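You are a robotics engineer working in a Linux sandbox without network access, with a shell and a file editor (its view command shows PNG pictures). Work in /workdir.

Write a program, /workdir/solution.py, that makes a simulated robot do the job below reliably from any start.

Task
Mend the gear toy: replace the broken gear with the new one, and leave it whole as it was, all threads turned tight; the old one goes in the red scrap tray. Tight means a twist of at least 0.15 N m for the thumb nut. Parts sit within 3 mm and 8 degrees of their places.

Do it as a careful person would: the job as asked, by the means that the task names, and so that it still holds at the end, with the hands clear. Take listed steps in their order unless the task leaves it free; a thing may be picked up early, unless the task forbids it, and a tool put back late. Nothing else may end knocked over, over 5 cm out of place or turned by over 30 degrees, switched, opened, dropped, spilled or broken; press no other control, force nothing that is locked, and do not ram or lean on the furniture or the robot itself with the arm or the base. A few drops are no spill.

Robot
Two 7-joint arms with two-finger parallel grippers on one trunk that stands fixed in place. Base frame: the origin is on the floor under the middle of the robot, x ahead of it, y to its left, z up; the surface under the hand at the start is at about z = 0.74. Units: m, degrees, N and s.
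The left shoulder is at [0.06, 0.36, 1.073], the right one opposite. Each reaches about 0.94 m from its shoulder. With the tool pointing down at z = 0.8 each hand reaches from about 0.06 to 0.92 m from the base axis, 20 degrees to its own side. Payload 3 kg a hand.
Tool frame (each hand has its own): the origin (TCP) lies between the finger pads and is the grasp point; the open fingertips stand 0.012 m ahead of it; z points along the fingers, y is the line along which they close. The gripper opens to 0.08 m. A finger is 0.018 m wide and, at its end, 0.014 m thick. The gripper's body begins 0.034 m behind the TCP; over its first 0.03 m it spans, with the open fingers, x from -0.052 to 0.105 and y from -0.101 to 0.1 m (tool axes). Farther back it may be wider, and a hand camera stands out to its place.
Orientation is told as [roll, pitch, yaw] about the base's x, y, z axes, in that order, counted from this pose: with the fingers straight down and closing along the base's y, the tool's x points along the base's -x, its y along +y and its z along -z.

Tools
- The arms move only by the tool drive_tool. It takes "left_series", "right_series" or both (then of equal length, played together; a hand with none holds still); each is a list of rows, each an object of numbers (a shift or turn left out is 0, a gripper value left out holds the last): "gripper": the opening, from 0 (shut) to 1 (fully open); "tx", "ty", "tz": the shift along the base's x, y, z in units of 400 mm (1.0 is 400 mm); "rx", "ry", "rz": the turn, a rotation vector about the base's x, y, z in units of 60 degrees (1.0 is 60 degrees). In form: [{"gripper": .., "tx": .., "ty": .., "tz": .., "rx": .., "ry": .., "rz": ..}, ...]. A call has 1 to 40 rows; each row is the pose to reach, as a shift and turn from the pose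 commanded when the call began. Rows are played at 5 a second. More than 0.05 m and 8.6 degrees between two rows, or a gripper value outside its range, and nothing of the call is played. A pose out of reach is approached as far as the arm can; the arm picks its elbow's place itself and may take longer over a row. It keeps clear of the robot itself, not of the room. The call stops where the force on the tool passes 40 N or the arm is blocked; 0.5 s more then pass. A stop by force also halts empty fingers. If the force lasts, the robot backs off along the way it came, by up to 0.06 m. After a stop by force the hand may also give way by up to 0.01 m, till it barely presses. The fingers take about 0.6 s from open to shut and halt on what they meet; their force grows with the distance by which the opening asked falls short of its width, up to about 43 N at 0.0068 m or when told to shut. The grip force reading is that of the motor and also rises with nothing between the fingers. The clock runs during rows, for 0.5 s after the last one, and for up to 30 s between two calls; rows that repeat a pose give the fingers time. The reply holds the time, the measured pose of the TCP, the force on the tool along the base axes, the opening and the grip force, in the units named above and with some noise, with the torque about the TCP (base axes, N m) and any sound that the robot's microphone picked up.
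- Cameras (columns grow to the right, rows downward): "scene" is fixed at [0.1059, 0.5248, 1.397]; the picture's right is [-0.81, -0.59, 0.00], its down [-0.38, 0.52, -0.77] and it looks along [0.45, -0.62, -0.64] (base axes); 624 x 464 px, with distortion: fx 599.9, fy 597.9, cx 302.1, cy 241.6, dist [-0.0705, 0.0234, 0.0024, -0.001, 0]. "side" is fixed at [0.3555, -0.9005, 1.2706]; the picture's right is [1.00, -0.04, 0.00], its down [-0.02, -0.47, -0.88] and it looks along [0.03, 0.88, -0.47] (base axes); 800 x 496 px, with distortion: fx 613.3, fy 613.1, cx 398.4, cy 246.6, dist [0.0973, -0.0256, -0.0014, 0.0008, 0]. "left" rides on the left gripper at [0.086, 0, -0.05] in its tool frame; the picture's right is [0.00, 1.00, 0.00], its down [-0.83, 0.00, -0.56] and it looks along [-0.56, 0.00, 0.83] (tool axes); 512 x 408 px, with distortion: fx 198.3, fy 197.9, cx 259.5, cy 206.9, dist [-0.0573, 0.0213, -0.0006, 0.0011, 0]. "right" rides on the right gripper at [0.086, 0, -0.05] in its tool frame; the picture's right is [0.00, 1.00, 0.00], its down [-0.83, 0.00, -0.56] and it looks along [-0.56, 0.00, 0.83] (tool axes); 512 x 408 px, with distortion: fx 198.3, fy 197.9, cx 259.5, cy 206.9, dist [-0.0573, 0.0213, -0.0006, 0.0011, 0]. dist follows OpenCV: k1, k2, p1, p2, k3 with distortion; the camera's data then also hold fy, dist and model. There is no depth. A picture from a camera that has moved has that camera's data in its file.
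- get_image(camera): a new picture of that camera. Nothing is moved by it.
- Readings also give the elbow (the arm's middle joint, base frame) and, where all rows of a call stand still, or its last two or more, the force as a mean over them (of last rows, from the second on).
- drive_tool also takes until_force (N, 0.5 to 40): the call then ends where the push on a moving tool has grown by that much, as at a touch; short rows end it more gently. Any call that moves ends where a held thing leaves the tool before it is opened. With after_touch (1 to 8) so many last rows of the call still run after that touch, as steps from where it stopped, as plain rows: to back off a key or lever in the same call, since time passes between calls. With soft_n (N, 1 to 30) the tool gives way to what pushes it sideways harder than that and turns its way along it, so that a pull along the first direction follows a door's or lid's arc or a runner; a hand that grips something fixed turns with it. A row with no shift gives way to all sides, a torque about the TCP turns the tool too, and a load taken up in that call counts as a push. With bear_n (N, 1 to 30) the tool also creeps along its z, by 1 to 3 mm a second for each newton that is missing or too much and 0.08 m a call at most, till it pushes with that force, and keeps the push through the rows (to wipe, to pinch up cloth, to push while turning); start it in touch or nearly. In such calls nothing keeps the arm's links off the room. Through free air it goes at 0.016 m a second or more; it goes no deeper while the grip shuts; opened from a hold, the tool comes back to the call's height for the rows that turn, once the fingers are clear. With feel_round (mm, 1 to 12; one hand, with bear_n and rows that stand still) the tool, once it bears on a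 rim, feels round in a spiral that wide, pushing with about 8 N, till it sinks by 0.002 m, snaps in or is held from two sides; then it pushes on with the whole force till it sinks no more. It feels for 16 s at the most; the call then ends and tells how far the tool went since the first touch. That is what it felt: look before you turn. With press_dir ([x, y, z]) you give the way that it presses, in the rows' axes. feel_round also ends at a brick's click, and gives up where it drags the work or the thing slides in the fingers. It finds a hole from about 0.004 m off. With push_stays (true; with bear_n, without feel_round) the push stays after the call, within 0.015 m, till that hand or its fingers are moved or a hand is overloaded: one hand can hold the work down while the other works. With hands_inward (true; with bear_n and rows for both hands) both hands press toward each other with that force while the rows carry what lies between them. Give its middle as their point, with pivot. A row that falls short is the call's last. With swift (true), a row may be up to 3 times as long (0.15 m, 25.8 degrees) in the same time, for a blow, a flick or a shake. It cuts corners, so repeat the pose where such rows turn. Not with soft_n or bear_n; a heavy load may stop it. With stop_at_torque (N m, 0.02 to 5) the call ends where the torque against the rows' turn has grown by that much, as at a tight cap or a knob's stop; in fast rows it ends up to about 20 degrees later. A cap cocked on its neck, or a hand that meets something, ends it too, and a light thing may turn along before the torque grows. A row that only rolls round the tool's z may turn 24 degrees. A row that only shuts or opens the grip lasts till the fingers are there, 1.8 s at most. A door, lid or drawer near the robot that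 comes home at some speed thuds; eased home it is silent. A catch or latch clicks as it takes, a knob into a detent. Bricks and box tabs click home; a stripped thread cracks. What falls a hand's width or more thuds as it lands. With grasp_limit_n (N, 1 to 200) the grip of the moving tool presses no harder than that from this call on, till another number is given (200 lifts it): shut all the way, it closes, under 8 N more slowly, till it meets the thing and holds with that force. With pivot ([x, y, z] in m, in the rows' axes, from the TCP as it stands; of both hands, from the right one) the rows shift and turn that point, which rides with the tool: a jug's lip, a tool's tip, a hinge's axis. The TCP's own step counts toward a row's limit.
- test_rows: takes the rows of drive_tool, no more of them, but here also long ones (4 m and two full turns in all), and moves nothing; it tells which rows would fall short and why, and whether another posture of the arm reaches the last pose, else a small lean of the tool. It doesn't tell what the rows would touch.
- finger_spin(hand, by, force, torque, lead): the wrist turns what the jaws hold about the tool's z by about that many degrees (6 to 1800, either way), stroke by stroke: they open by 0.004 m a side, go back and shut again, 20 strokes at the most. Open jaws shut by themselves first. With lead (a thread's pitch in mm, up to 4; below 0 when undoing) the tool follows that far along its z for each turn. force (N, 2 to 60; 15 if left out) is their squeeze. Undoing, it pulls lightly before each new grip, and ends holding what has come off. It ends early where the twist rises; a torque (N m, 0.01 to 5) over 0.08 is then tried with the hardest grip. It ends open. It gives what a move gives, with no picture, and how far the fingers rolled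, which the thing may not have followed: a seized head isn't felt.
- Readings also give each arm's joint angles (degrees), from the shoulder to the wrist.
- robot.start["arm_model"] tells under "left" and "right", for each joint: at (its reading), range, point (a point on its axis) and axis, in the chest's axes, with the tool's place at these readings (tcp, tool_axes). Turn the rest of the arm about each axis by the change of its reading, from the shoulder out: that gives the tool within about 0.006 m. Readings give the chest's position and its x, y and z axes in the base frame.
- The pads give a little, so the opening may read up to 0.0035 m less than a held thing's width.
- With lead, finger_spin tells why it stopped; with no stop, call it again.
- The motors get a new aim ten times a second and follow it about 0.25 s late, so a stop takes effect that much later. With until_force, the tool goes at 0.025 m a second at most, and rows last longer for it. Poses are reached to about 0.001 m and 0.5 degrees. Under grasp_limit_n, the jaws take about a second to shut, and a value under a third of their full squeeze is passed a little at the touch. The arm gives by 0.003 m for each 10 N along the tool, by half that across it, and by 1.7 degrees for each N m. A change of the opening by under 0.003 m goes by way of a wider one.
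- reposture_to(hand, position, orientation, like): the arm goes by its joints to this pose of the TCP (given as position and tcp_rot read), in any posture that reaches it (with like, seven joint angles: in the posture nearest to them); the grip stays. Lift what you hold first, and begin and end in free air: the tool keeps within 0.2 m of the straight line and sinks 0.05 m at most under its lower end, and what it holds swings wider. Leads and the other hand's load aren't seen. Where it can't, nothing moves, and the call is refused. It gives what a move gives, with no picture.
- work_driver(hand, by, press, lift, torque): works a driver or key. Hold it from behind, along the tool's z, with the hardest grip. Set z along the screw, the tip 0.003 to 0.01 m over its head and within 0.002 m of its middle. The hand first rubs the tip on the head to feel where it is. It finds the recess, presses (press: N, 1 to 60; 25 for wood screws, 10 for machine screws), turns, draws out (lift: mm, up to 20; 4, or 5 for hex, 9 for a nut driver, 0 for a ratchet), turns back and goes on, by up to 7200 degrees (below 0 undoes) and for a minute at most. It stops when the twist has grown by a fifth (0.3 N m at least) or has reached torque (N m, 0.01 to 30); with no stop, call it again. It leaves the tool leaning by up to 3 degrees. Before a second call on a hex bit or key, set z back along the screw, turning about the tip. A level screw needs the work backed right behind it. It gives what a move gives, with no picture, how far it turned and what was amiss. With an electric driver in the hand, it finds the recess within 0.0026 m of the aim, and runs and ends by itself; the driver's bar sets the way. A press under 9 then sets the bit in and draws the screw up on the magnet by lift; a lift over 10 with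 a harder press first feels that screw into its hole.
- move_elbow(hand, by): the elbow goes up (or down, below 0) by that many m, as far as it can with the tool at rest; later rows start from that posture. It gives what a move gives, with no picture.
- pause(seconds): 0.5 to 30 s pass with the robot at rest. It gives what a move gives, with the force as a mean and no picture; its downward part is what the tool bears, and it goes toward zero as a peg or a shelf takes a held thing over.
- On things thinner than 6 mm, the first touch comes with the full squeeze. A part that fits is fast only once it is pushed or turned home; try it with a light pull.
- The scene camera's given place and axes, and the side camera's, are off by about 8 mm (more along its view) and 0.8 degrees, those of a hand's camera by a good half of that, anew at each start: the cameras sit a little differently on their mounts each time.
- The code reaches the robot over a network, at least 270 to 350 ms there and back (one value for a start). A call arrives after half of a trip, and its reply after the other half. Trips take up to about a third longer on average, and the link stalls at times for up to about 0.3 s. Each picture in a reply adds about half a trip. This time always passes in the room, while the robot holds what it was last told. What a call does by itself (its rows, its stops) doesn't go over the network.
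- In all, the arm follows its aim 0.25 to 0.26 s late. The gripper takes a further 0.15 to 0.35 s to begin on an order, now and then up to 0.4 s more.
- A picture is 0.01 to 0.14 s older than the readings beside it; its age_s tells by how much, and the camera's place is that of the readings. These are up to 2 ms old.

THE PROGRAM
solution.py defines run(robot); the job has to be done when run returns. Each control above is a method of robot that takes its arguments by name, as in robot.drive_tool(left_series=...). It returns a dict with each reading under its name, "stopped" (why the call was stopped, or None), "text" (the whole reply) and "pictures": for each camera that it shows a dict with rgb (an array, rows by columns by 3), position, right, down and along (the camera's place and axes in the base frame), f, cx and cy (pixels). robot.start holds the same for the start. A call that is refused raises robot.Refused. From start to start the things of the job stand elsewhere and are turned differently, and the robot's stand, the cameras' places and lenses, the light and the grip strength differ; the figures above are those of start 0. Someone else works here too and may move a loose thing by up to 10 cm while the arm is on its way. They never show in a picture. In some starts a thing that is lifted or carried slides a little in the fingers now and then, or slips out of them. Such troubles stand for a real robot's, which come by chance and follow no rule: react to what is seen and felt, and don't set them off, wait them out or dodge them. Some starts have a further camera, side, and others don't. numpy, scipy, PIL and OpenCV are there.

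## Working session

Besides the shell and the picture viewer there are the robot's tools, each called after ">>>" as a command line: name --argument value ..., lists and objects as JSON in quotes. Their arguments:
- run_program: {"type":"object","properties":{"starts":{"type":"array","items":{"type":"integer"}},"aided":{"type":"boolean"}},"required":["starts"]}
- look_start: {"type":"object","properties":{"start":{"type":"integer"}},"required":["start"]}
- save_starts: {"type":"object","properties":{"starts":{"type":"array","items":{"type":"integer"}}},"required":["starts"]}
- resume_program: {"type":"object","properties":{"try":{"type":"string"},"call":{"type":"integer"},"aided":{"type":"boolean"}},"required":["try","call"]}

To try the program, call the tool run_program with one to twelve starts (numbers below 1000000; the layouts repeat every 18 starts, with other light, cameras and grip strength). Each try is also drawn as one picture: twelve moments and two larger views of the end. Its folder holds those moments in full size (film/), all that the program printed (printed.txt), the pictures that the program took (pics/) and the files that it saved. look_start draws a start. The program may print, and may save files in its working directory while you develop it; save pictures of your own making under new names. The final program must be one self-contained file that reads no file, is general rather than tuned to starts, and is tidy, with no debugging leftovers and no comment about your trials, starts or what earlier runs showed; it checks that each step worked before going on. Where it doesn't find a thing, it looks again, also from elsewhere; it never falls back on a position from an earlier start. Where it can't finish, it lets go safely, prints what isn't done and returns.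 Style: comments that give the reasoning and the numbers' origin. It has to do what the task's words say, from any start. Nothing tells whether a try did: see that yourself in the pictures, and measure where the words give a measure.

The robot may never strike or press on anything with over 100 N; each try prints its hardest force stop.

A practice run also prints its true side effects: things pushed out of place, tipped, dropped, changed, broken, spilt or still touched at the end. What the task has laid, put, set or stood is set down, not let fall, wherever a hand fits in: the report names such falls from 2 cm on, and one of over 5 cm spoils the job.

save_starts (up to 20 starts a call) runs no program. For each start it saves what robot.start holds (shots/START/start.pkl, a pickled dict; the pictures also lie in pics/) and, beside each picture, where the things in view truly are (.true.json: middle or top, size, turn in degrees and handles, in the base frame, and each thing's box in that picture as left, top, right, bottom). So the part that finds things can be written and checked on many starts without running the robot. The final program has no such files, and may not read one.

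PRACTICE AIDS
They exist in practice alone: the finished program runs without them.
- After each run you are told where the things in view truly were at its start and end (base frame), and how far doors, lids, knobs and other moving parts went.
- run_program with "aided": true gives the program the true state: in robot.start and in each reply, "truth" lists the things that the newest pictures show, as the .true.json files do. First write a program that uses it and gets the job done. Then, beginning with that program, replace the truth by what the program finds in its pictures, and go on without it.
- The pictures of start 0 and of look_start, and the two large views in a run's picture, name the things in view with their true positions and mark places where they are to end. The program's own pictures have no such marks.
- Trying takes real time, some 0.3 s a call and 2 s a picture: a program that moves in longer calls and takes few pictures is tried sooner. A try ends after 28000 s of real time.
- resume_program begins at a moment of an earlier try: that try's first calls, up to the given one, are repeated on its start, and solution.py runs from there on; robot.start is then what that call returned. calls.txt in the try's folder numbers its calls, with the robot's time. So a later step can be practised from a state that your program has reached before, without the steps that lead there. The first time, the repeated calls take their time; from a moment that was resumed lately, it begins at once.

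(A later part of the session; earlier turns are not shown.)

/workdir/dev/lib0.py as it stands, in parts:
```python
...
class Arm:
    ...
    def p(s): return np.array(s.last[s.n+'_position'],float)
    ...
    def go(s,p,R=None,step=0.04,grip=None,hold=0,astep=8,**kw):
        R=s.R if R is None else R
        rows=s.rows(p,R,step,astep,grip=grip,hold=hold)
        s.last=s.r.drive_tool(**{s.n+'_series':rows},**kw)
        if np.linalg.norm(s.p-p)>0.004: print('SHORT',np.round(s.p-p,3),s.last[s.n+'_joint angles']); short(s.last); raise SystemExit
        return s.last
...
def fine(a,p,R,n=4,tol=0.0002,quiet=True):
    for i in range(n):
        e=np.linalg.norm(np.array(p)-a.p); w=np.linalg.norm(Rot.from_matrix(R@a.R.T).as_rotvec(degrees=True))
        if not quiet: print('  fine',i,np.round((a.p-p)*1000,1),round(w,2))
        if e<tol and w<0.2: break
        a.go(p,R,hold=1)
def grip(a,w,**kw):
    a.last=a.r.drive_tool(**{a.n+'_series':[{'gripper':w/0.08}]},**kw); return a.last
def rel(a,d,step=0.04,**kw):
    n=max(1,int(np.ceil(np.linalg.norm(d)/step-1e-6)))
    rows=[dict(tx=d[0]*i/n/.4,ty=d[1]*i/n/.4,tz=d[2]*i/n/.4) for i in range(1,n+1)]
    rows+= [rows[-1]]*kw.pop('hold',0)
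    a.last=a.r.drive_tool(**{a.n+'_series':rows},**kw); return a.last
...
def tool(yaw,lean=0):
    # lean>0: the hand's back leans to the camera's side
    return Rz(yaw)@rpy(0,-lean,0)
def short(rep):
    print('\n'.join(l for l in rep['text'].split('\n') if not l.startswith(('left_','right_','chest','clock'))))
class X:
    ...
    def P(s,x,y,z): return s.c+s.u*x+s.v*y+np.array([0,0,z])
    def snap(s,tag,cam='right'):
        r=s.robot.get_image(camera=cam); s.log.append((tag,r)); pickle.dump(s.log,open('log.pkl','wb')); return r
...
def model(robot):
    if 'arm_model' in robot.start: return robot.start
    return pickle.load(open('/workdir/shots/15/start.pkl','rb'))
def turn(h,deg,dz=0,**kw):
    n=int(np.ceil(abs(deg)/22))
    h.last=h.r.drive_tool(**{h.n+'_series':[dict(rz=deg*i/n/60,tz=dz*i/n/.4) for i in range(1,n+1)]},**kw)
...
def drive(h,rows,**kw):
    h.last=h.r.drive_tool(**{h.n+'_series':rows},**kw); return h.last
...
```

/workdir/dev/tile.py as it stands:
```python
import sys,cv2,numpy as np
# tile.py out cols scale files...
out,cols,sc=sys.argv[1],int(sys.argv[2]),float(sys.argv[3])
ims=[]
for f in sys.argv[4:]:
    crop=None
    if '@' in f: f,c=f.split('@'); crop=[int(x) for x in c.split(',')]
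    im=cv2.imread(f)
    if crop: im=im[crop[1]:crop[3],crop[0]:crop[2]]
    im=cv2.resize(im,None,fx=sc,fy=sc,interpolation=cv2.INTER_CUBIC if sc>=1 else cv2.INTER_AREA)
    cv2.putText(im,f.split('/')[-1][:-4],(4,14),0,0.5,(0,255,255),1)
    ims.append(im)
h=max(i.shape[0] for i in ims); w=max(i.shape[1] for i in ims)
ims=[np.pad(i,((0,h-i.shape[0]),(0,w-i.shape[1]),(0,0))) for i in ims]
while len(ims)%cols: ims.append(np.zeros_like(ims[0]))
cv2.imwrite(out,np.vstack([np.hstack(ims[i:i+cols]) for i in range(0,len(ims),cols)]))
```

View /workdir/dev/b.png

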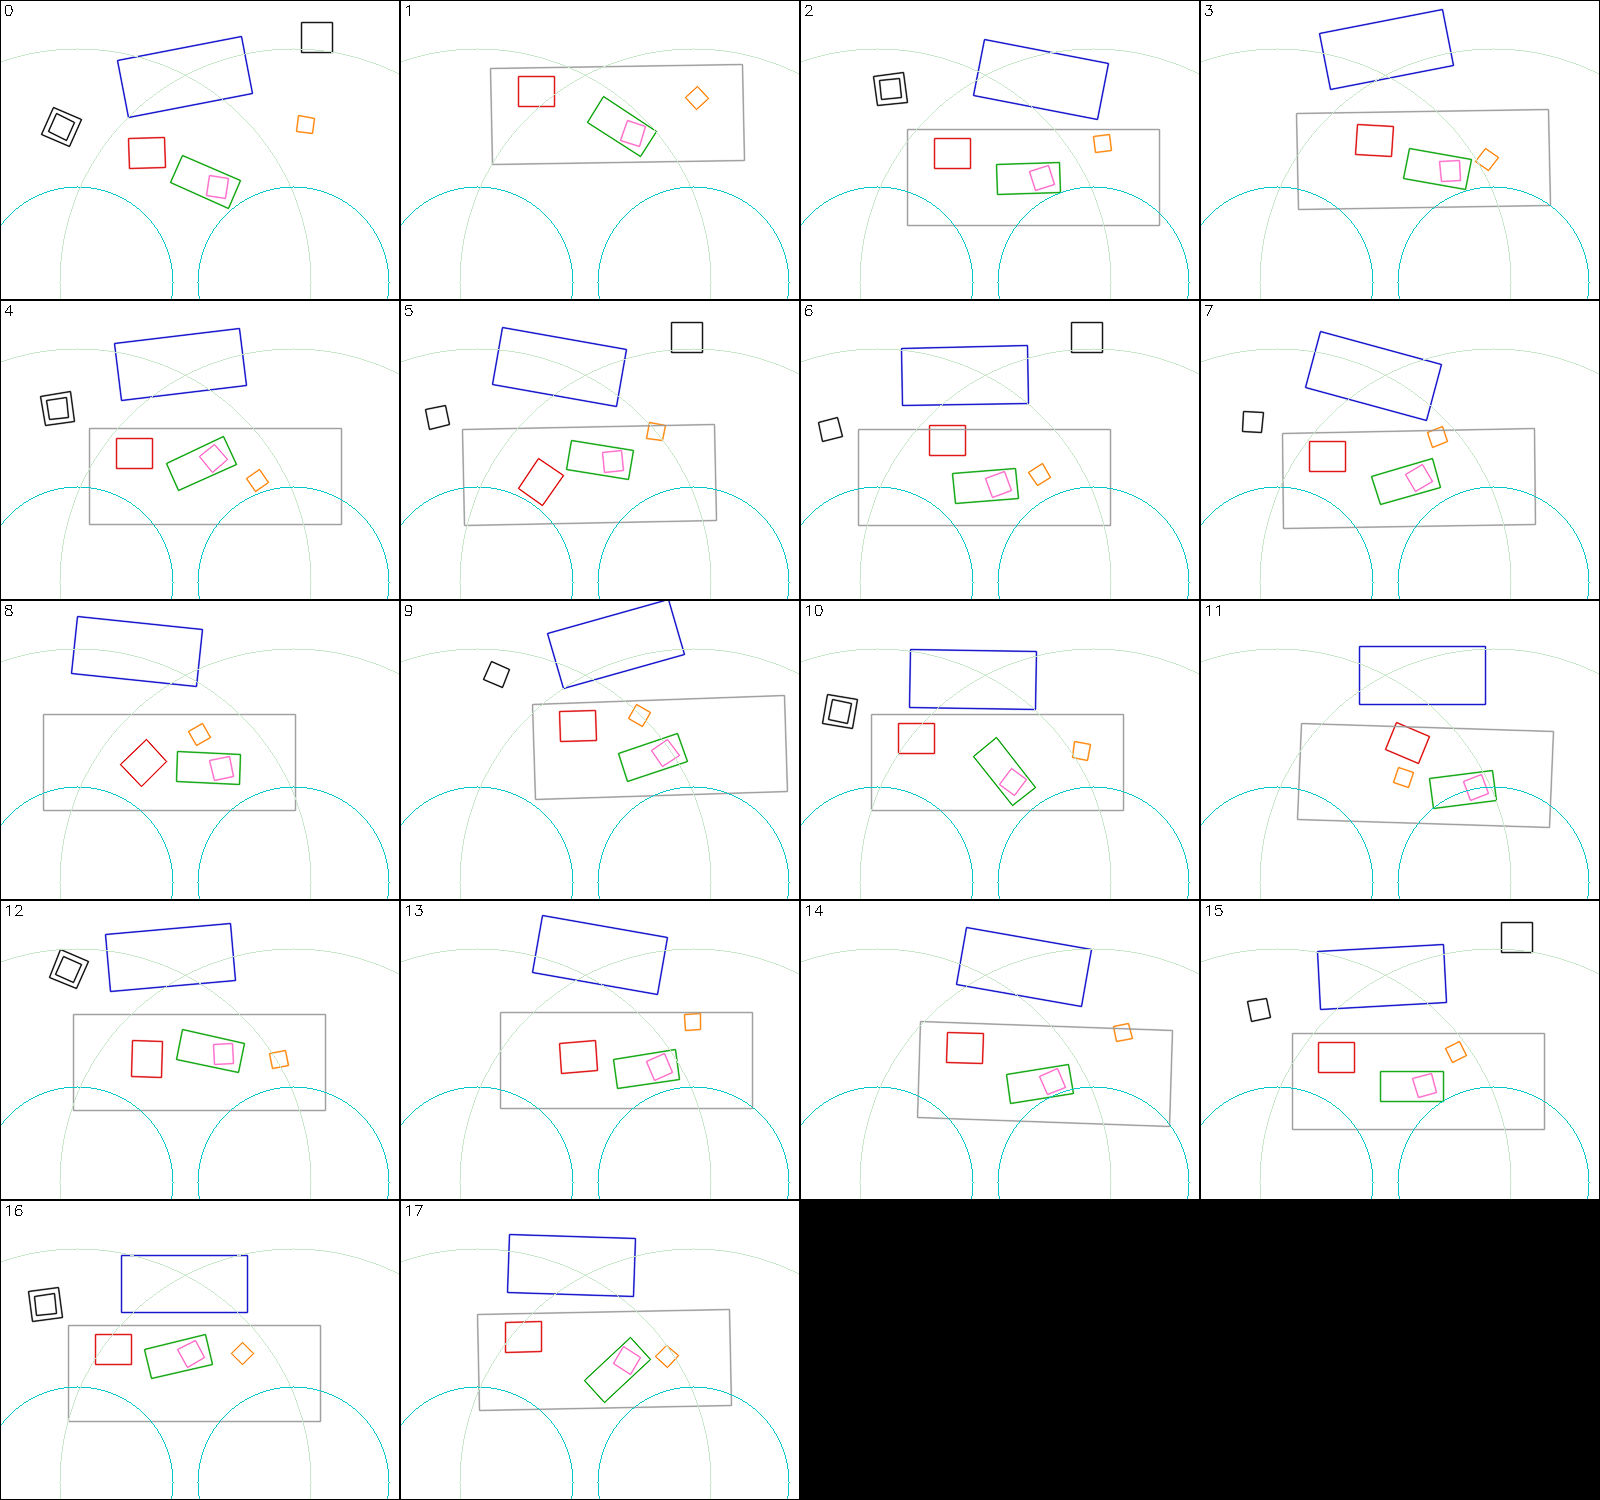

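```bash
cd /workdir; cat dev/lib0.py > solution.py; cat >> solution.py <<'EOF'
def run(robot):
    x=X(robot,(0.3814,-0.0892),-89.5); a,b,P,yaw=x.a,x.b,x.P,x.yaw; S=model(robot)
    def st(h,tag):
        l=h.last; n=h.n; print(tag,l['clock'],l[n+'_position'],l.get(n+'_mean force',l[n+'_force']),l[n+'_grip_width'],(l['stopped'] or '')[:20])
    def down(h,p,z,w):
        h.go([p[0],p[1],h.p[2]]); h.go([p[0],p[1],z+0.006]); rel(h,[0,0,-0.014],step=0.002,until_force=3); st(h,'down'); grip(h,w); x.snap('down',h.n); rel(h,[0,0,0.07]); x.snap('parked',h.n)
    def T(h,tag,*n): 
        r=x.snap(tag,h.n); print('   ',[(t['name'][:6],t['centre'],t['yaw'],t['tilt']) for t in r['truth'] if t['name'] in n])
    b.last=robot.pause(seconds=0.5)
    down(b,(0.527,-0.06),0.762,0.068)
    for yw in (0,-90,-180):
        b.go(P(0,0,0.85),tool(yw),grip=0.04); x.snap('open','left')
    b.go(P(0,0,0.83),tool(yaw)); x.snap('open','left'); fine(b,P(0,0,0.791),tool(yaw),n=2); x.snap('gear','left')
    drive(b,[dict(gripper=0),{},{}],grasp_limit_n=15); st(b,'gear')
    for i in range(2): rel(b,[0,0,0.008],hold=2); st(b,'lift')
    rel(b,[0,0,0.03]); T(b,'gear','broken gear','gear toy base')
    down(b,(0.475,0.161),0.776,0.04); T(b,'tray','broken gear')
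    b.go([0.45,0.1,0.86])
    for yw in (-90,0):
        b.go(P(0,0,0.84),tool(yw),grip=0.04); x.snap('empty','left')
    g=np.array([0.494,-0.236,0.771]); 
    b.go([0.40,0.15,0.95],tool(-45)); a.last=b.last
    a.go(g+[0,0,0.09],tool(0),grip=0.04); x.snap('new','right'); a.go(g+[0,0,0.04]); x.snap('new','right'); fine(a,g,tool(0),n=2); x.snap('new','right')
    drive(a,[dict(gripper=0),{},{}],grasp_limit_n=15); st(a,'new'); rel(a,[0,0,0.07]); T(a,'held','new gear')
    a.go(P(0,0,0.841),tool(90)); T(a,'held','new gear','crank gear','flower gear'); fine(a,P(0,0,0.815),tool(90),n=3); T(a,'held','new gear')
EOF
```

```text
(no output)
```

>>> resume_program --try "runs/029_start15" --call 151 --aided true

```text
start 15: the program ran to its end; ended at 368 s after 34 calls; force stops 0; side effects: none; picture: runs/030_start15/film.png
truly, at the start (base frame, m): gear toy base middle [0.38, -0.089, 0.777], turned -90.0 degrees; crank gear middle [0.38, -0.047, 0.788], turned -75.0 degrees; flower gear middle [0.381, -0.131, 0.788], turned -75.0 degrees; new gear middle [0.494, -0.236, 0.759], turned 116.0 degrees; gear cover middle [0.38, -0.089, 0.795], turned -90.0 degrees; thumb nut middle [0.38, -0.005, 0.801], turned -90.0 degrees; thumb nut middle [0.381, -0.173, 0.801], turned -90.0 degrees; crank middle [0.383, -0.058, 0.819], turned -75.0 degrees; flower wheel middle [0.381, -0.133, 0.816], turned -75.0 degrees; broken gear middle [0.383, -0.089, 0.778], turned -90.0 degrees; scrap top [0.474, 0.161, 0.753], turned -90.0 degrees; red scrap tray middle [0.474, 0.161, 0.761], turned -90.0 degrees; gear toy leaflet middle [0.743, 0.01, 0.873], turned -87.0 degrees; repair board middle [0.396, -0.11, 0.744], turned -90.0 degrees; sample pot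 plant middle [0.874, -0.44, 0.851], turned -90.0 degrees; tennis ball middle [0.634, 0.42, 0.777], turned 101.0 degrees
truly, at the end (base frame, m): gear toy base middle [0.381, -0.089, 0.777], turned -89.0 degrees; crank gear middle [0.381, -0.047, 0.788], turned -72.0 degrees; flower gear middle [0.382, -0.131, 0.788], turned -75.0 degrees; new gear middle [0.494, -0.236, 0.759], turned 116.0 degrees; gear cover middle [0.527, -0.06, 0.754], turned -90.0 degrees; thumb nut middle [0.476, 0.042, 0.756], turned -50.0 degrees; thumb nut middle [0.481, -0.165, 0.756], turned 63.0 degrees; crank middle [0.343, 0.07, 0.771], turned -74.0 degrees; flower wheel middle [0.379, -0.326, 0.77], turned -73.0 degrees; broken gear middle [0.477, 0.164, 0.763], turned -90.0 degrees; scrap top [0.475, 0.161, 0.753], turned -90.0 degrees; repair board middle [0.396, -0.11, 0.744], turned -90.0 degrees; red scrap tray middle [0.475, 0.161, 0.761], turned -90.0 degrees; gear toy leaflet middle [0.743, 0.01, 0.873], turned -87.0 degrees; sample pot plant middle [0.874, -0.44, 0.851], turned -90.0 degrees
down 325.2 [0.5277, -0.0613, 0.7615] [0.0, 0.0, 0.3] 0.0538 stopped in row 6 (le
gear 349.2 [0.3815, -0.0893, 0.7906] [-0.06, -0.06, 0.12] 0.0174 
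lift 350.8 [0.3818, -0.0896, 0.7992] [0.19, 0.41, -0.02] 0.0174 
lift 352.2 [0.3815, -0.0895, 0.8073] [-0.29, 0.17, 0.16] 0.0174 
    [('gear t', [0.381, -0.089, 0.777], -89.0, 0), ('broken', [0.385, -0.089, 0.825], -90.0, 0)]
down 359.7 [0.475, 0.1625, 0.7758] [0.7, 0.4, -0.2] 0.0174 stopped in row 5 (le
    [('broken', [0.477, 0.164, 0.763], -90.0, 0)]
SHORT [-0.001 -0.001  0.004] [53.6, 21.9, 0.9, 126.5, -1.0, 31.8, -34.4]
left joints allow a turn about the tool's z of: [210.0, -190.0]
```

```bash
cd /workdir; ls runs/030_start15/pics/*.png | sed 's/.*pics.//' | tr '\n' ' '; tail -1 runs/030_start15/calls.txt
```

```text
191_left.png 198_left.png 200_left.png 202_left.png 204_left.png 206_left.png 208_left.png 212_left.png 217_left.png 222_left.png 224_left.png 225_left.png 185 367.6 s drive_tool
```

```bash
cd /workdir; P=runs/030_start15/pics; python dev/tile.py dev/a.png 3 1.1 $P/198_left.png $P/200_left.png $P/202_left.png $P/206_left.png $P/208_left.png $P/212_left.png $P/217_left.png $P/222_left.png $P/224_left.png
```

```text
(no output)
```

View /workdir/dev/a.png

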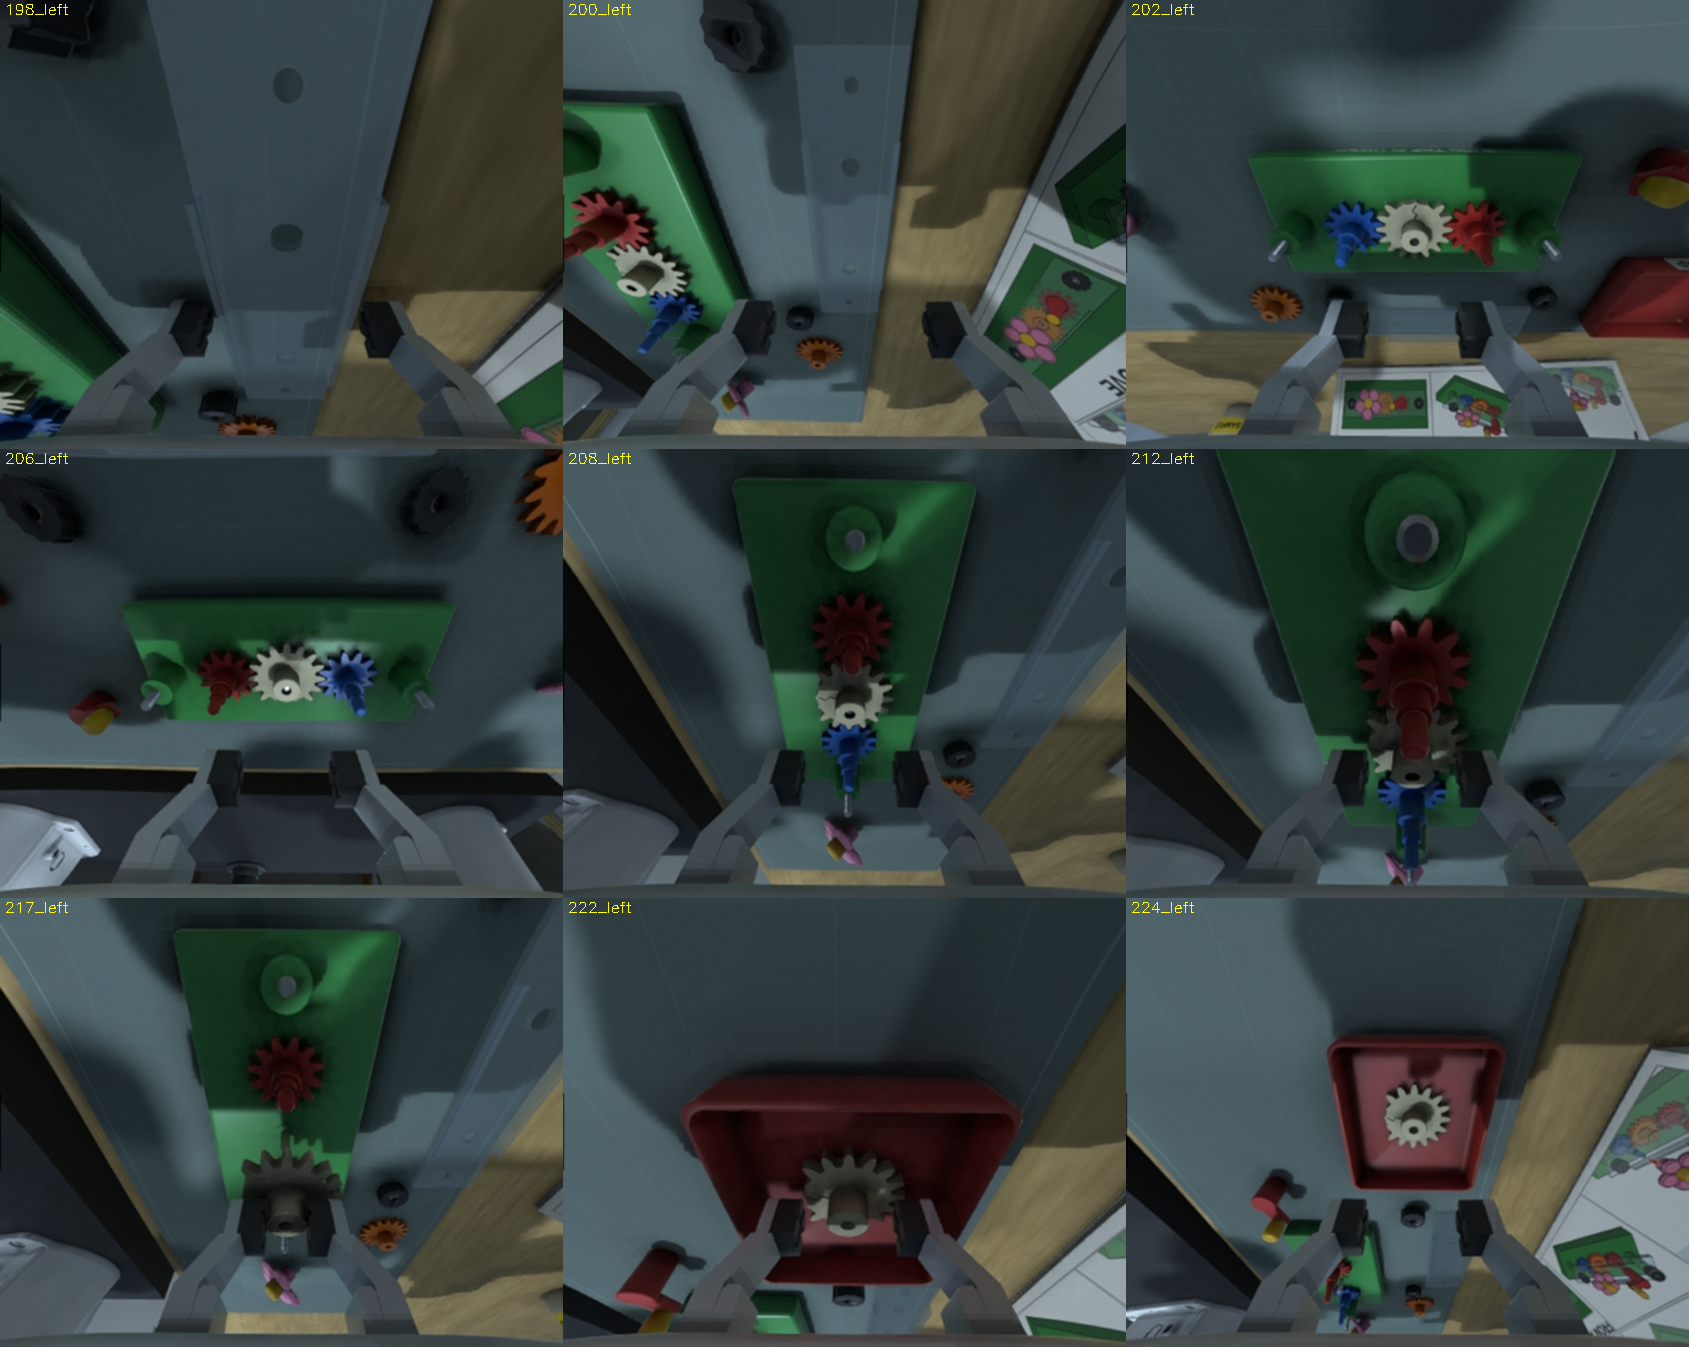

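```bash
cd /workdir; sed -i 's/>0.004: print/>0.008: print/' dev/lib0.py; cat dev/lib0.py > solution.py; cat >> solution.py <<'EOF'
def run(robot):
    x=X(robot,(0.3814,-0.0892),-89.5); a,b,P,yaw=x.a,x.b,x.P,x.yaw; S=model(robot)
    def st(h,tag):
        l=h.last; n=h.n; print(tag,l['clock'],l[n+'_position'],l[n+'_tcp_rot'][2],l.get(n+'_mean force',l[n+'_force']),l[n+'_grip_width'],(l['stopped'] or '')[:20])
    def T(h,tag,*n): 
        r=x.snap(tag,h.n); print('   ',[(t['name'][:6],t['centre'],t['yaw'],t['tilt']) for t in r['truth'] if t['name'] in n])
    b.last=robot.pause(seconds=0.5); x.snap('empty','left')
    b.go(P(0,0,0.84),tool(0),grip=0.04); x.snap('empty','left')
    g=np.array([0.494,-0.236,0.771]); 
    b.go([0.40,0.15,0.95],tool(-45)); a.last=b.last
    a.go(g+[0,0,0.09],tool(0),grip=0.04); x.snap('new','right'); a.go(g+[0,0,0.04]); x.snap('new','right'); fine(a,g+[0,0,0.001],tool(0),n=2); x.snap('new','right')
    drive(a,[dict(gripper=0),{},{}],grasp_limit_n=15); st(a,'new'); rel(a,[0,0,0.07]); T(a,'held','new gear')
    a.go(P(0,0,0.841),tool(90)); T(a,'held','new gear','crank gear','flower gear'); fine(a,P(0,0,0.815),tool(90),n=3); T(a,'held','new gear'); st(a,'over')
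    rel(a,[0,0,-0.028],step=0.002,until_force=3); st(a,'down'); T(a,'held','new gear','crank gear','flower gear')
    for i in range(6):
        if a.p[2]<0.793: break
        turn(a,4); rel(a,[0,0,-0.012],step=0.002,until_force=3); st(a,'down'); T(a,'held','new gear','crank gear','flower gear')
    grip(a,0.035); rel(a,[0,0,0.05]); T(a,'in','new gear','crank gear','flower gear','gear toy base')
EOF
```

```text
(no output)
```

>>> resume_program --try "runs/030_start15" --call 185 --aided true

```text
start 15: the program ran to its end; ended at 417 s after 41 calls; force stops 0; side effects: none; picture: runs/031_start15/film.png
truly, at the start (base frame, m): gear toy base middle [0.38, -0.089, 0.777], turned -90.0 degrees; crank gear middle [0.38, -0.047, 0.788], turned -75.0 degrees; flower gear middle [0.381, -0.131, 0.788], turned -75.0 degrees; new gear middle [0.494, -0.236, 0.759], turned 116.0 degrees; gear cover middle [0.38, -0.089, 0.795], turned -90.0 degrees; thumb nut middle [0.38, -0.005, 0.801], turned -90.0 degrees; thumb nut middle [0.381, -0.173, 0.801], turned -90.0 degrees; crank middle [0.383, -0.058, 0.819], turned -75.0 degrees; flower wheel middle [0.381, -0.133, 0.816], turned -75.0 degrees; broken gear middle [0.383, -0.089, 0.778], turned -90.0 degrees; scrap top [0.474, 0.161, 0.753], turned -90.0 degrees; red scrap tray middle [0.474, 0.161, 0.761], turned -90.0 degrees; gear toy leaflet middle [0.743, 0.01, 0.873], turned -87.0 degrees; repair board middle [0.396, -0.11, 0.744], turned -90.0 degrees; sample pot plant middle [0.874, -0.44, 0.851], turned -90.0 degrees; tennis ball middle [0.634, 0.42, 0.777], turned 101.0 degrees
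truly, at the end (base frame, m): gear toy base middle [0.381, -0.089, 0.777], turned -89.0 degrees; crank gear middle [0.381, -0.046, 0.788], turned -70.0 degrees; flower gear middle [0.382, -0.131, 0.788], turned -95.0 degrees; new gear middle [0.381, -0.088, 0.778], turned -138.0 degrees; gear cover middle [0.527, -0.06, 0.754], turned -90.0 degrees; thumb nut middle [0.476, 0.042, 0.756], turned -50.0 degrees; thumb nut middle [0.481, -0.165, 0.756], turned 63.0 degrees; crank middle [0.343, 0.07, 0.771], turned -74.0 degrees; flower wheel middle [0.379, -0.326, 0.77], turned -73.0 degrees; broken gear middle [0.477, 0.163, 0.763], turned -96.0 degrees; scrap top [0.475, 0.161, 0.753], turned -90.0 degrees; repair board middle [0.396, -0.11, 0.744], turned -90.0 degrees; red scrap tray middle [0.475, 0.161, 0.761], turned -90.0 degrees; gear toy leaflet middle [0.743, 0.01, 0.873], turned -87.0 degrees; tennis ball middle [0.634, 0.42, 0.777], turned 101.0 degrees; white odds dish middle [0.634, 0.42, 0.751], turned -78.0 degrees
new 386.7 [0.4938, -0.2361, 0.7727] -0.1 [-0.06, 0.06, 0.07] 0.0163 
    [('new ge', [0.493, -0.235, 0.829], 111.0, 0)]
    [('crank ', [0.381, -0.047, 0.788], -72.0, 0), ('flower', [0.382, -0.131, 0.788], -75.0, 0), ('new ge', [0.382, -0.089, 0.829], -159.0, 1)]
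    [('new ge', [0.381, -0.089, 0.802], -159.0, 0)]
over 395.8 [0.3811, -0.089, 0.8159] 89.9 [0.6, -0.5, -0.7] 0.0163 
down 398.9 [0.381, -0.0889, 0.8024] 89.9 [-0.2, -0.4, 0.4] 0.0163 stopped in row 9 (ri
    [('crank ', [0.381, -0.047, 0.788], -72.0, 0), ('flower', [0.382, -0.131, 0.788], -75.0, 0), ('new ge', [0.381, -0.089, 0.789], -159.0, 0)]
down 401.9 [0.3811, -0.0889, 0.8006] 94.0 [0.1, -0.3, -0.1] 0.0163 stopped in row 3 (ri
    [('crank ', [0.381, -0.047, 0.788], -72.0, 0), ('flower', [0.382, -0.131, 0.788], -75.0, 0), ('new ge', [0.381, -0.088, 0.787], -155.0, 0)]
down 405.3 [0.3813, -0.0886, 0.7969] 98.2 [-0.2, -0.4, 1.5] 0.0163 stopped in row 4 (ri
    [('crank ', [0.381, -0.047, 0.788], -72.0, 3), ('flower', [0.382, -0.131, 0.788], -77.0, 0), ('new ge', [0.381, -0.088, 0.783], -150.0, 0)]
down 408.0 [0.3813, -0.0886, 0.7968] 102.0 [0.2, -0.6, 0.2] 0.0163 stopped in row 2 (ri
    [('crank ', [0.381, -0.047, 0.788], -72.0, 3), ('flower', [0.382, -0.131, 0.788], -83.0, 0), ('new ge', [0.381, -0.088, 0.783], -146.0, 0)]
down 410.7 [0.3812, -0.0887, 0.7964] 106.2 [-0.5, -0.2, -0.8] 0.0163 stopped in row 2 (ri
    [('crank ', [0.381, -0.046, 0.788], -70.0, 1), ('flower', [0.382, -0.131, 0.788], -89.0, 0), ('new ge', [0.381, -0.088, 0.783], -142.0, 1)]
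down 413.9 [0.3809, -0.0884, 0.7913] 110.1 [0.5, -0.7, -0.8] 0.0163 stopped in row 4 (ri
    [('crank ', [0.381, -0.046, 0.788], -70.0, 0), ('flower', [0.382, -0.131, 0.788], -95.0, 0), ('new ge', [0.381, -0.088, 0.778], -138.0, 0)]
    [('gear t', [0.381, -0.089, 0.777], -89.0, 0), ('crank ', [0.381, -0.046, 0.788], -70.0, 0), ('flower', [0.382, -0.131, 0.788], -95.0, 0), ('new ge', [0.381, -0.088, 0.778], -138.0, 0)]
```

```bash
cd /workdir; ls runs/031_start15/pics/*.png | sed 's/.*pics.//' | tr '\n' ' '; tail -1 runs/031_start15/calls.txt
```

```text
231_left.png 234_left.png 237_right.png 239_right.png 242_right.png 245_right.png 247_right.png 252_right.png 254_right.png 257_right.png 260_right.png 263_right.png 266_right.png 269_right.png 273_right.png 226 417.1 s get_image
```

```bash
cd /workdir; P=runs/031_start15/pics; python dev/tile.py dev/a.png 3 2.1 $P/234_left.png@130,110,390,310 $P/239_right.png@130,130,390,330 $P/242_right.png@130,170,390,370 $P/247_right.png@130,150,390,350 $P/252_right.png@130,150,390,350 $P/273_right.png@130,130,390,330 runs/030_start15/pics/212_left.png@130,140,390,340 runs/030_start15/pics/202_left.png@130,110,390,310 runs/030_start15/pics/206_left.png@130,110,390,310
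```

```text
(no output)
```

View /workdir/dev/a.png

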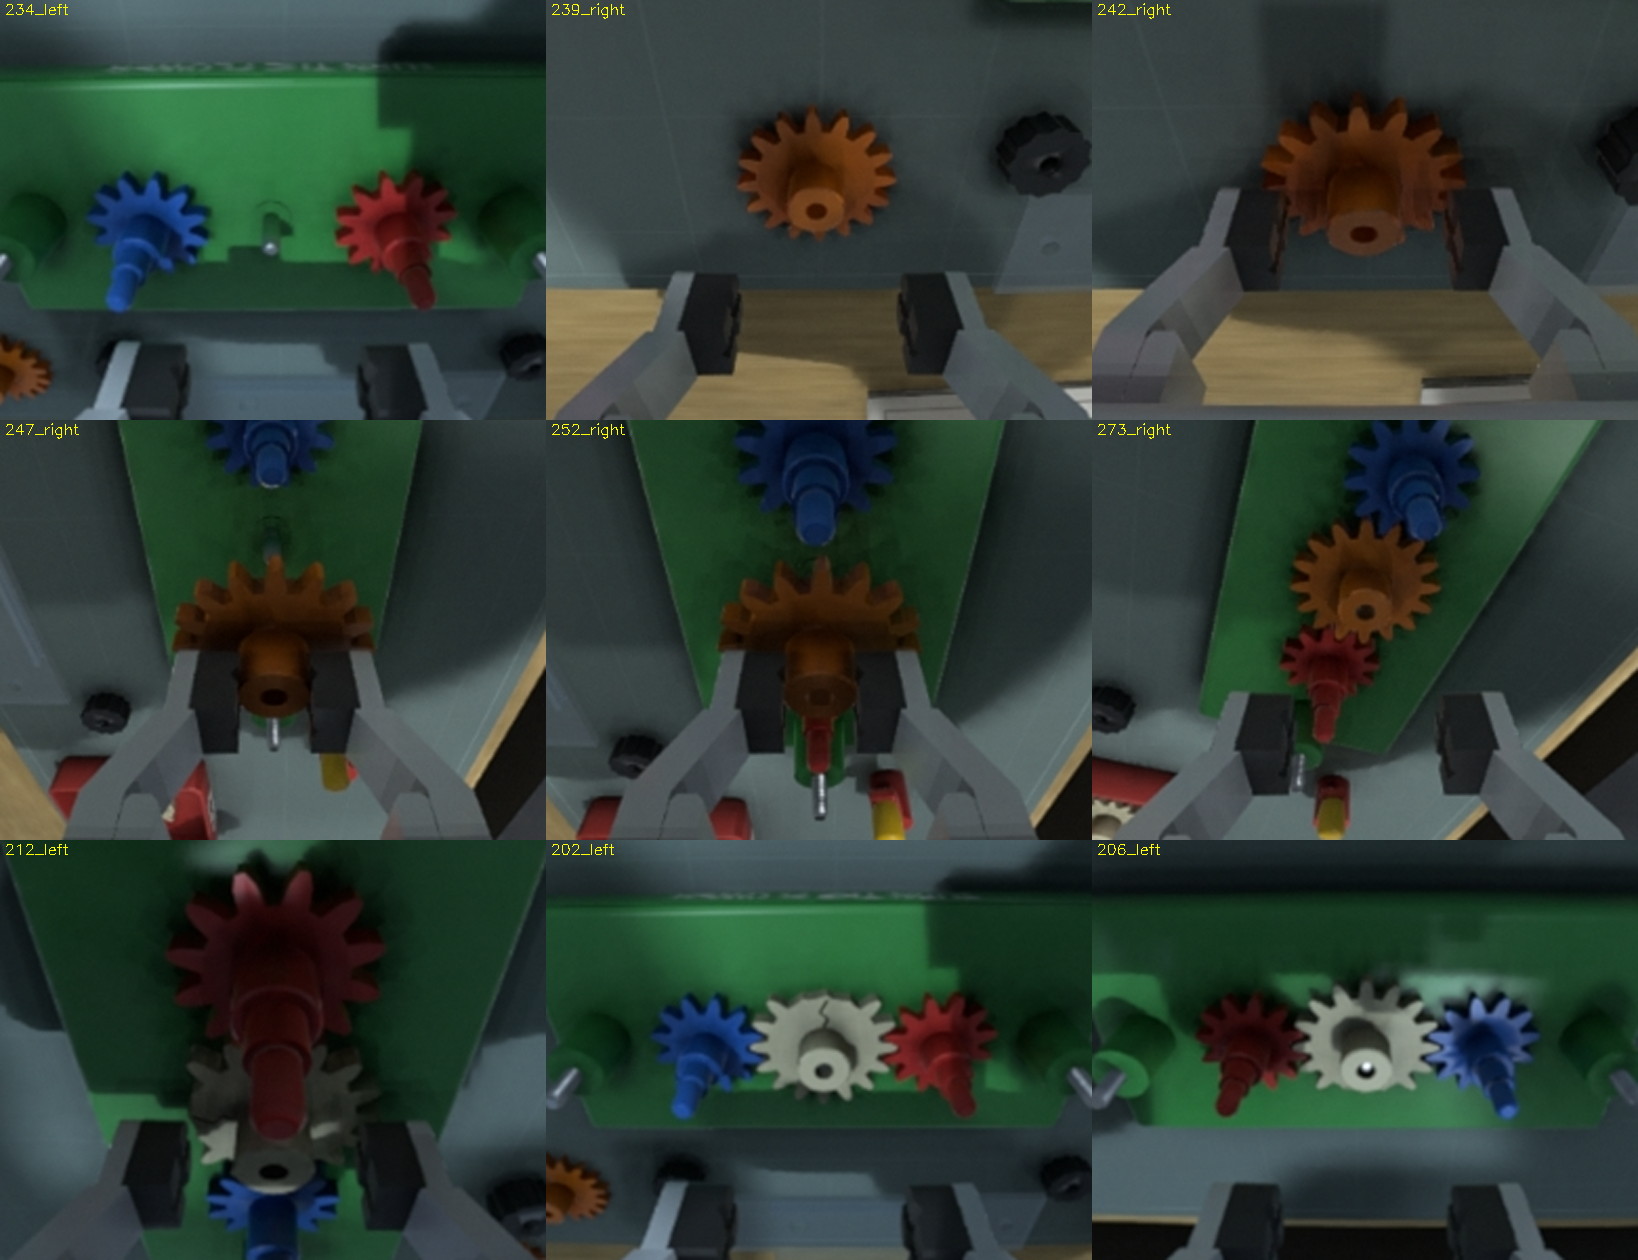

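```bash
cd /workdir; cat dev/lib0.py > solution.py; cat >> solution.py <<'EOF'
def run(robot):
    x=X(robot,(0.3812,-0.0886),-89.4); a,b,P,yaw=x.a,x.b,x.P,x.yaw; S=model(robot)
    def st(h,tag):
        l=h.last; n=h.n; print(tag,l['clock'],l[n+'_position'],l[n+'_tcp_rot'][2],l.get(n+'_mean force',l[n+'_force']),l[n+'_grip_width'],(l['stopped'] or '')[:20],[q for q in l['text'].split('\n') if 'click' in q or 'sound' in q])
    def T(h,tag,*n): 
        r=x.snap(tag,h.n); print('   ',[(t['name'][:7],t['centre'],t['yaw'],t['tilt']) for t in r['truth'] if t['name'] in n])
    a.last=robot.pause(seconds=0.5); a.go([0.48,-0.36,0.97],tool(45)); b.last=a.last
    c=np.array([0.5275,-0.0607,0.7622])
    b.go(c+[0,0,0.10],tool(-89.5),grip=0.068); b.go(c+[0,0,0.03]); x.snap('cover','left'); fine(b,c,tool(-89.5),n=2)
    drive(b,[dict(gripper=0),{},{}],grasp_limit_n=15); st(b,'cover'); rel(b,[0,0,0.07]); b.go(P(0,0,0.832),tool(yaw)); fine(b,P(0,0,0.8215),tool(yaw),n=3); st(b,'over'); T(b,'over','gear cover')
    rel(b,[0,0,-0.026],step=0.002,until_force=5); st(b,'down'); T(b,'on','gear cover','gear toy base')
    if b.p[2]>0.801:
        drive(b,[{}]*5,bear_n=8,feel_round=3,press_dir=[0,0,-1]); st(b,'feel'); short(b.last); T(b,'on','gear cover','gear toy base')
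        if b.p[2]>0.801: return
    grip(b,0.07); rel(b,[0,0,0.06])
    k=np.array([0.343,0.07,0])-0.011*np.array([np.cos(np.radians(-74)),np.sin(np.radians(-74)),0])
    b.go(k+[0,0,0.86],tool(-74),grip=0.04); b.go(k+[0,0,0.81]); x.snap('crank','left'); fine(b,k+[0,0,0.769],tool(-74),n=2); x.snap('crank','left')
    drive(b,[dict(gripper=0),{},{}],grasp_limit_n=20); st(b,'crank'); rel(b,[0,0,0.07]); T(b,'held','crank')
    b.go(P(-0.042,0,0.84)); fine(b,P(-0.042,0,0.831),tool(-74),n=3); T(b,'held','crank','crank gear')
    for f in (3,8,15):
        rel(b,[0,0,-0.018],step=0.002,until_force=f); st(b,'down'); T(b,'on','crank')
    grip(b,0.04); rel(b,[0,0,0.05]); T(b,'on','crank','gear toy base')
EOF
```

```text
(no output)
```

>>> resume_program --try "runs/031_start15" --call 226 --aided true

```text
start 15: the program ran to its end; ended at 448 s after 18 calls; force stops 0; side effects: sp cover is still touched; picture: runs/032_start15/film.png
truly, at the start (base frame, m): gear toy base middle [0.38, -0.089, 0.777], turned -90.0 degrees; crank gear middle [0.38, -0.047, 0.788], turned -75.0 degrees; flower gear middle [0.381, -0.131, 0.788], turned -75.0 degrees; new gear middle [0.494, -0.236, 0.759], turned 116.0 degrees; gear cover middle [0.38, -0.089, 0.795], turned -90.0 degrees; thumb nut middle [0.38, -0.005, 0.801], turned -90.0 degrees; thumb nut middle [0.381, -0.173, 0.801], turned -90.0 degrees; crank middle [0.383, -0.058, 0.819], turned -75.0 degrees; flower wheel middle [0.381, -0.133, 0.816], turned -75.0 degrees; broken gear middle [0.383, -0.089, 0.778], turned -90.0 degrees; scrap top [0.474, 0.161, 0.753], turned -90.0 degrees; red scrap tray middle [0.474, 0.161, 0.761], turned -90.0 degrees; gear toy leaflet middle [0.743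, 0.01, 0.873], turned -87.0 degrees; repair board middle [0.396, -0.11, 0.744], turned -90.0 degrees; sample pot plant middle [0.874, -0.44, 0.851], turned -90.0 degrees; tennis ball middle [0.634, 0.42, 0.777], turned 101.0 degrees
truly, at the end (base frame, m): gear toy base middle [0.38, -0.087, 0.777], turned -89.0 degrees; crank gear middle [0.38, -0.044, 0.788], turned -70.0 degrees; flower gear middle [0.381, -0.128, 0.788], turned -95.0 degrees; new gear middle [0.38, -0.086, 0.778], turned -138.0 degrees; gear cover middle [0.381, -0.086, 0.796], turned -89.0 degrees; thumb nut middle [0.476, 0.042, 0.756], turned -50.0 degrees; thumb nut middle [0.481, -0.165, 0.756], turned 63.0 degrees; crank middle [0.343, 0.07, 0.771], turned -74.0 degrees; flower wheel middle [0.379, -0.326, 0.77], turned -73.0 degrees; broken gear middle [0.477, 0.163, 0.763], turned -96.0 degrees; repair board middle [0.396, -0.11, 0.744], turned -90.0 degrees; red scrap tray middle [0.475, 0.161, 0.761], turned -90.0 degrees; gear toy leaflet middle [0.743, 0.01, 0.873], turned -87.0 degrees; sample pot plant middle [0.874, -0.44, 0.851], turned -90.0 degrees
cover 430.7 [0.5274, -0.0611, 0.7623] -89.5 [0.03, -0.07, -0.06] 0.054  []
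over 437.3 [0.3808, -0.0893, 0.8219] -89.3 [0.3, 0.9, -0.6] 0.054  []
    [('gear co', [0.381, -0.088, 0.814], -89.0, 0)]
down 440.2 [0.3804, -0.0896, 0.8104] -89.4 [0.2, 0.8, 0.9] 0.054 stopped in row 8 (le []
    [('gear to', [0.381, -0.089, 0.777], -89.0, 0), ('gear co', [0.38, -0.089, 0.802], -89.0, 0)]
feel 447.4 [0.3813, -0.0867, 0.8031] -89.1 [0.99, -0.47, 6.32] 0.054 stopped in row 5 (le []
left joints allow a turn about the tool's z of: [210.0, -190.0]
the left tool went since the first touch: [0.0011, 0.0031, -0.0063]
stopped in row 5 (left hand): it sank and bears again, or is held from two sides; the commanded pose is now the measured one
    [('gear to', [0.38, -0.087, 0.777], -89.0, 0), ('gear co', [0.381, -0.086, 0.796], -89.0, 0)]
```

```bash
cd /workdir; ls runs/032_start15/pics/*.png | sed 's/.*pics.//' | tr '\n' ' '; tail -1 runs/032_start15/calls.txt
```

```text
274_right.png 279_left.png 289_left.png 291_left.png 293_left.png 244 447.7 s get_image
```

```bash
cd /workdir; cat dev/lib0.py > solution.py; cat >> solution.py <<'EOF'
def run(robot):
    x=X(robot,(0.3814,-0.0897),-89.5); a,b,P,yaw=x.a,x.b,x.P,x.yaw; S=model(robot)
    def st(h,tag):
        l=h.last; n=h.n; print(tag,l['clock'],l[n+'_position'],l[n+'_tcp_rot'][2],l.get(n+'_mean force',l[n+'_force']),l[n+'_grip_width'],(l['stopped'] or '')[:20],[q for q in l['text'].split('\n') if 'click' in q or 'sound' in q])
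    def T(h,tag,*n): 
        r=x.snap(tag,h.n); print('   ',[(t['name'][:7],t['centre'],t['yaw'],t['tilt']) for t in r['truth'] if t['name'] in n])
    b.last=robot.pause(seconds=0.5); rel(b,[0,0,0.06])
    k=np.array([0.343,0.07,0])-0.011*np.array([np.cos(np.radians(-74)),np.sin(np.radians(-74)),0])
    b.go(k+[0,0,0.86],tool(-74),grip=0.04); b.go(k+[0,0,0.81]); x.snap('crank','left'); fine(b,k+[0,0,0.769],tool(-74),n=2); x.snap('crank','left')
    drive(b,[dict(gripper=0),{},{}],grasp_limit_n=20); st(b,'crank'); rel(b,[0,0,0.07]); T(b,'held','crank')
    b.go(P(-0.042,0,0.84)); fine(b,P(-0.042,0,0.831),tool(-74),n=3); T(b,'held','crank','crank gear')
    for f in (3,8,15):
        rel(b,[0,0,-0.018],step=0.002,until_force=f); st(b,'down'); T(b,'on','crank')
    rel(b,[0,0,0.002],hold=2); st(b,'pull')
    grip(b,0.04); rel(b,[0,0,0.05]); T(b,'on','crank','gear toy base')
    b.go([0.42,0.2,0.95]); a.last=b.last
    f=np.array([0.412,-0.2915,0]); 
    a.go(f+[0,0,0.86],tool(45),grip=0.04); x.snap('flower','right'); a.go(f+[0,0,0.82]); x.snap('flower','right'); fine(a,f+[0,0,0.790],tool(45),n=2); x.snap('flower','right')
    drive(a,[dict(gripper=0),{},{}],grasp_limit_n=20); st(a,'flower'); rel(a,[0,0,0.07]); T(a,'held','flower wheel')
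    a.go(P(0.042,0,0.86)); fine(a,P(0.042,0,0.853),tool(45),n=3); T(a,'held','flower wheel','flower gear')
    for f in (3,8,15):
        rel(a,[0,0,-0.018],step=0.002,until_force=f); st(a,'down'); T(a,'on','flower wheel')
    grip(a,0.04); rel(a,[0,0,0.05]); T(a,'on','flower wheel','gear toy base')
EOF
```

```text
(no output)
```

>>> resume_program --try "runs/011_start15" --call 71 --aided true

```text
start 15: the program ran to its end; ended at 176 s after 51 calls; force stops 0; side effects: none; picture: runs/033_start15/film.png
truly, at the start (base frame, m): gear toy base middle [0.38, -0.089, 0.777], turned -90.0 degrees; crank gear middle [0.38, -0.047, 0.788], turned -75.0 degrees; flower gear middle [0.381, -0.131, 0.788], turned -75.0 degrees; new gear middle [0.494, -0.236, 0.759], turned 116.0 degrees; gear cover middle [0.38, -0.089, 0.795], turned -90.0 degrees; thumb nut middle [0.38, -0.005, 0.801], turned -90.0 degrees; thumb nut middle [0.381, -0.173, 0.801], turned -90.0 degrees; crank middle [0.383, -0.058, 0.819], turned -75.0 degrees; flower wheel middle [0.381, -0.133, 0.816], turned -75.0 degrees; broken gear middle [0.383, -0.089, 0.778], turned -90.0 degrees; scrap top [0.474, 0.161, 0.753], turned -90.0 degrees; red scrap tray middle [0.474, 0.161, 0.761], turned -90.0 degrees; gear toy leaflet middle [0.743, 0.01, 0.873], turned -87.0 degrees; repair board middle [0.396, -0.11, 0.744], turned -90.0 degrees; sample pot plant middle [0.874, -0.44, 0.851], turned -90.0 degrees; tennis ball middle [0.634, 0.42, 0.777], turned 101.0 degrees
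truly, at the end (base frame, m): gear toy base middle [0.381, -0.089, 0.777], turned -89.0 degrees; crank gear middle [0.38, -0.047, 0.788], turned -72.0 degrees; flower gear middle [0.381, -0.132, 0.788], turned -74.0 degrees; new gear middle [0.494, -0.236, 0.759], turned 116.0 degrees; gear cover middle [0.381, -0.089, 0.795], turned -89.0 degrees; thumb nut middle [0.38, -0.005, 0.801], turned -89.0 degrees; thumb nut middle [0.382, -0.173, 0.801], turned -89.0 degrees; crank middle [0.383, -0.058, 0.819], turned -75.0 degrees; flower wheel middle [0.382, -0.134, 0.816], turned -74.0 degrees; broken gear middle [0.384, -0.09, 0.778], turned -90.0 degrees; repair board middle [0.396, -0.11, 0.744], turned -90.0 degrees; red scrap tray middle [0.475, 0.161, 0.761], turned -90.0 degrees; tennis ball middle [0.634, 0.42, 0.777], turned 101.0 degrees; white odds dish middle [0.634, 0.42, 0.751], turned -78.0 degrees; gear toy leaflet middle [0.743, 0.01, 0.873], turned -87.0 degrees
crank 125.9 [0.3402, 0.0809, 0.7702] -74.1 [-0.05, 0.1, 0.03] 0.0213  []
    [('crank', [0.344, 0.07, 0.841], -75.0, 0)]
    [('crank g', [0.382, -0.048, 0.788], -72.0, 0), ('crank', [0.383, -0.059, 0.832], -75.0, 1)]
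down 134.8 [0.3799, -0.0477, 0.8287] -74.1 [-0.2, 0.0, 1.2] 0.0215 stopped in row 3 (le []
    [('crank', [0.383, -0.059, 0.83], -75.0, 1)]
down 136.8 [0.38, -0.0479, 0.8286] -74.1 [0.5, 0.7, 0.7] 0.0215 stopped in row 4 (le []
    [('crank', [0.383, -0.059, 0.83], -75.0, 1)]
down 140.1 [0.3801, -0.0468, 0.8178] -74.1 [1.7, -0.2, 1.2] 0.0214 stopped in row 9 (le []
    [('crank', [0.383, -0.058, 0.819], -75.0, 0)]
pull 142.0 [0.3796, -0.0465, 0.8191] -74.1 [0.83, -0.22, -0.69] 0.0214  []
    [('gear to', [0.381, -0.089, 0.777], -89.0, 0), ('crank', [0.383, -0.058, 0.819], -75.0, 0)]
flower 157.7 [0.4123, -0.2912, 0.79] 44.8 [-0.03, -0.06, 0.06] 0.0201  []
    [('flower ', [0.412, -0.293, 0.839], -75.0, 2)]
    [('flower ', [0.382, -0.132, 0.788], -74.0, 0), ('flower ', [0.381, -0.134, 0.832], -75.0, 3)]
down 168.2 [0.3829, -0.1318, 0.8374] 44.9 [-0.5, 0.3, 0.7] 0.02 stopped in row 9 (ri []
    [('flower ', [0.383, -0.134, 0.816], -75.0, 2)]
down 170.1 [0.3827, -0.1317, 0.8373] 44.9 [-0.8, 0.3, 0.6] 0.02 stopped in row 3 (ri []
    [('flower ', [0.382, -0.134, 0.816], -75.0, 1)]
down 172.1 [0.3825, -0.1316, 0.8371] 44.9 [0.0, 0.7, 0.9] 0.02 stopped in row 4 (ri []
    [('flower ', [0.382, -0.134, 0.816], -74.0, 1)]
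    [('gear to', [0.381, -0.089, 0.777], -89.0, 0), ('flower ', [0.382, -0.134, 0.816], -74.0, 0)]
```

```bash
cd /workdir; ls runs/033_start15/pics/*.png | sed 's/.*pics.//' | tr '\n' ' '; tail -1 runs/033_start15/calls.txt
```

```text
089_left.png 095_left.png 099_left.png 102_left.png 108_left.png 110_left.png 113_left.png 115_left.png 120_left.png 123_right.png 125_right.png 129_right.png 132_right.png 138_right.png 140_right.png 143_right.png 145_right.png 148_right.png 122 175.4 s get_image
```

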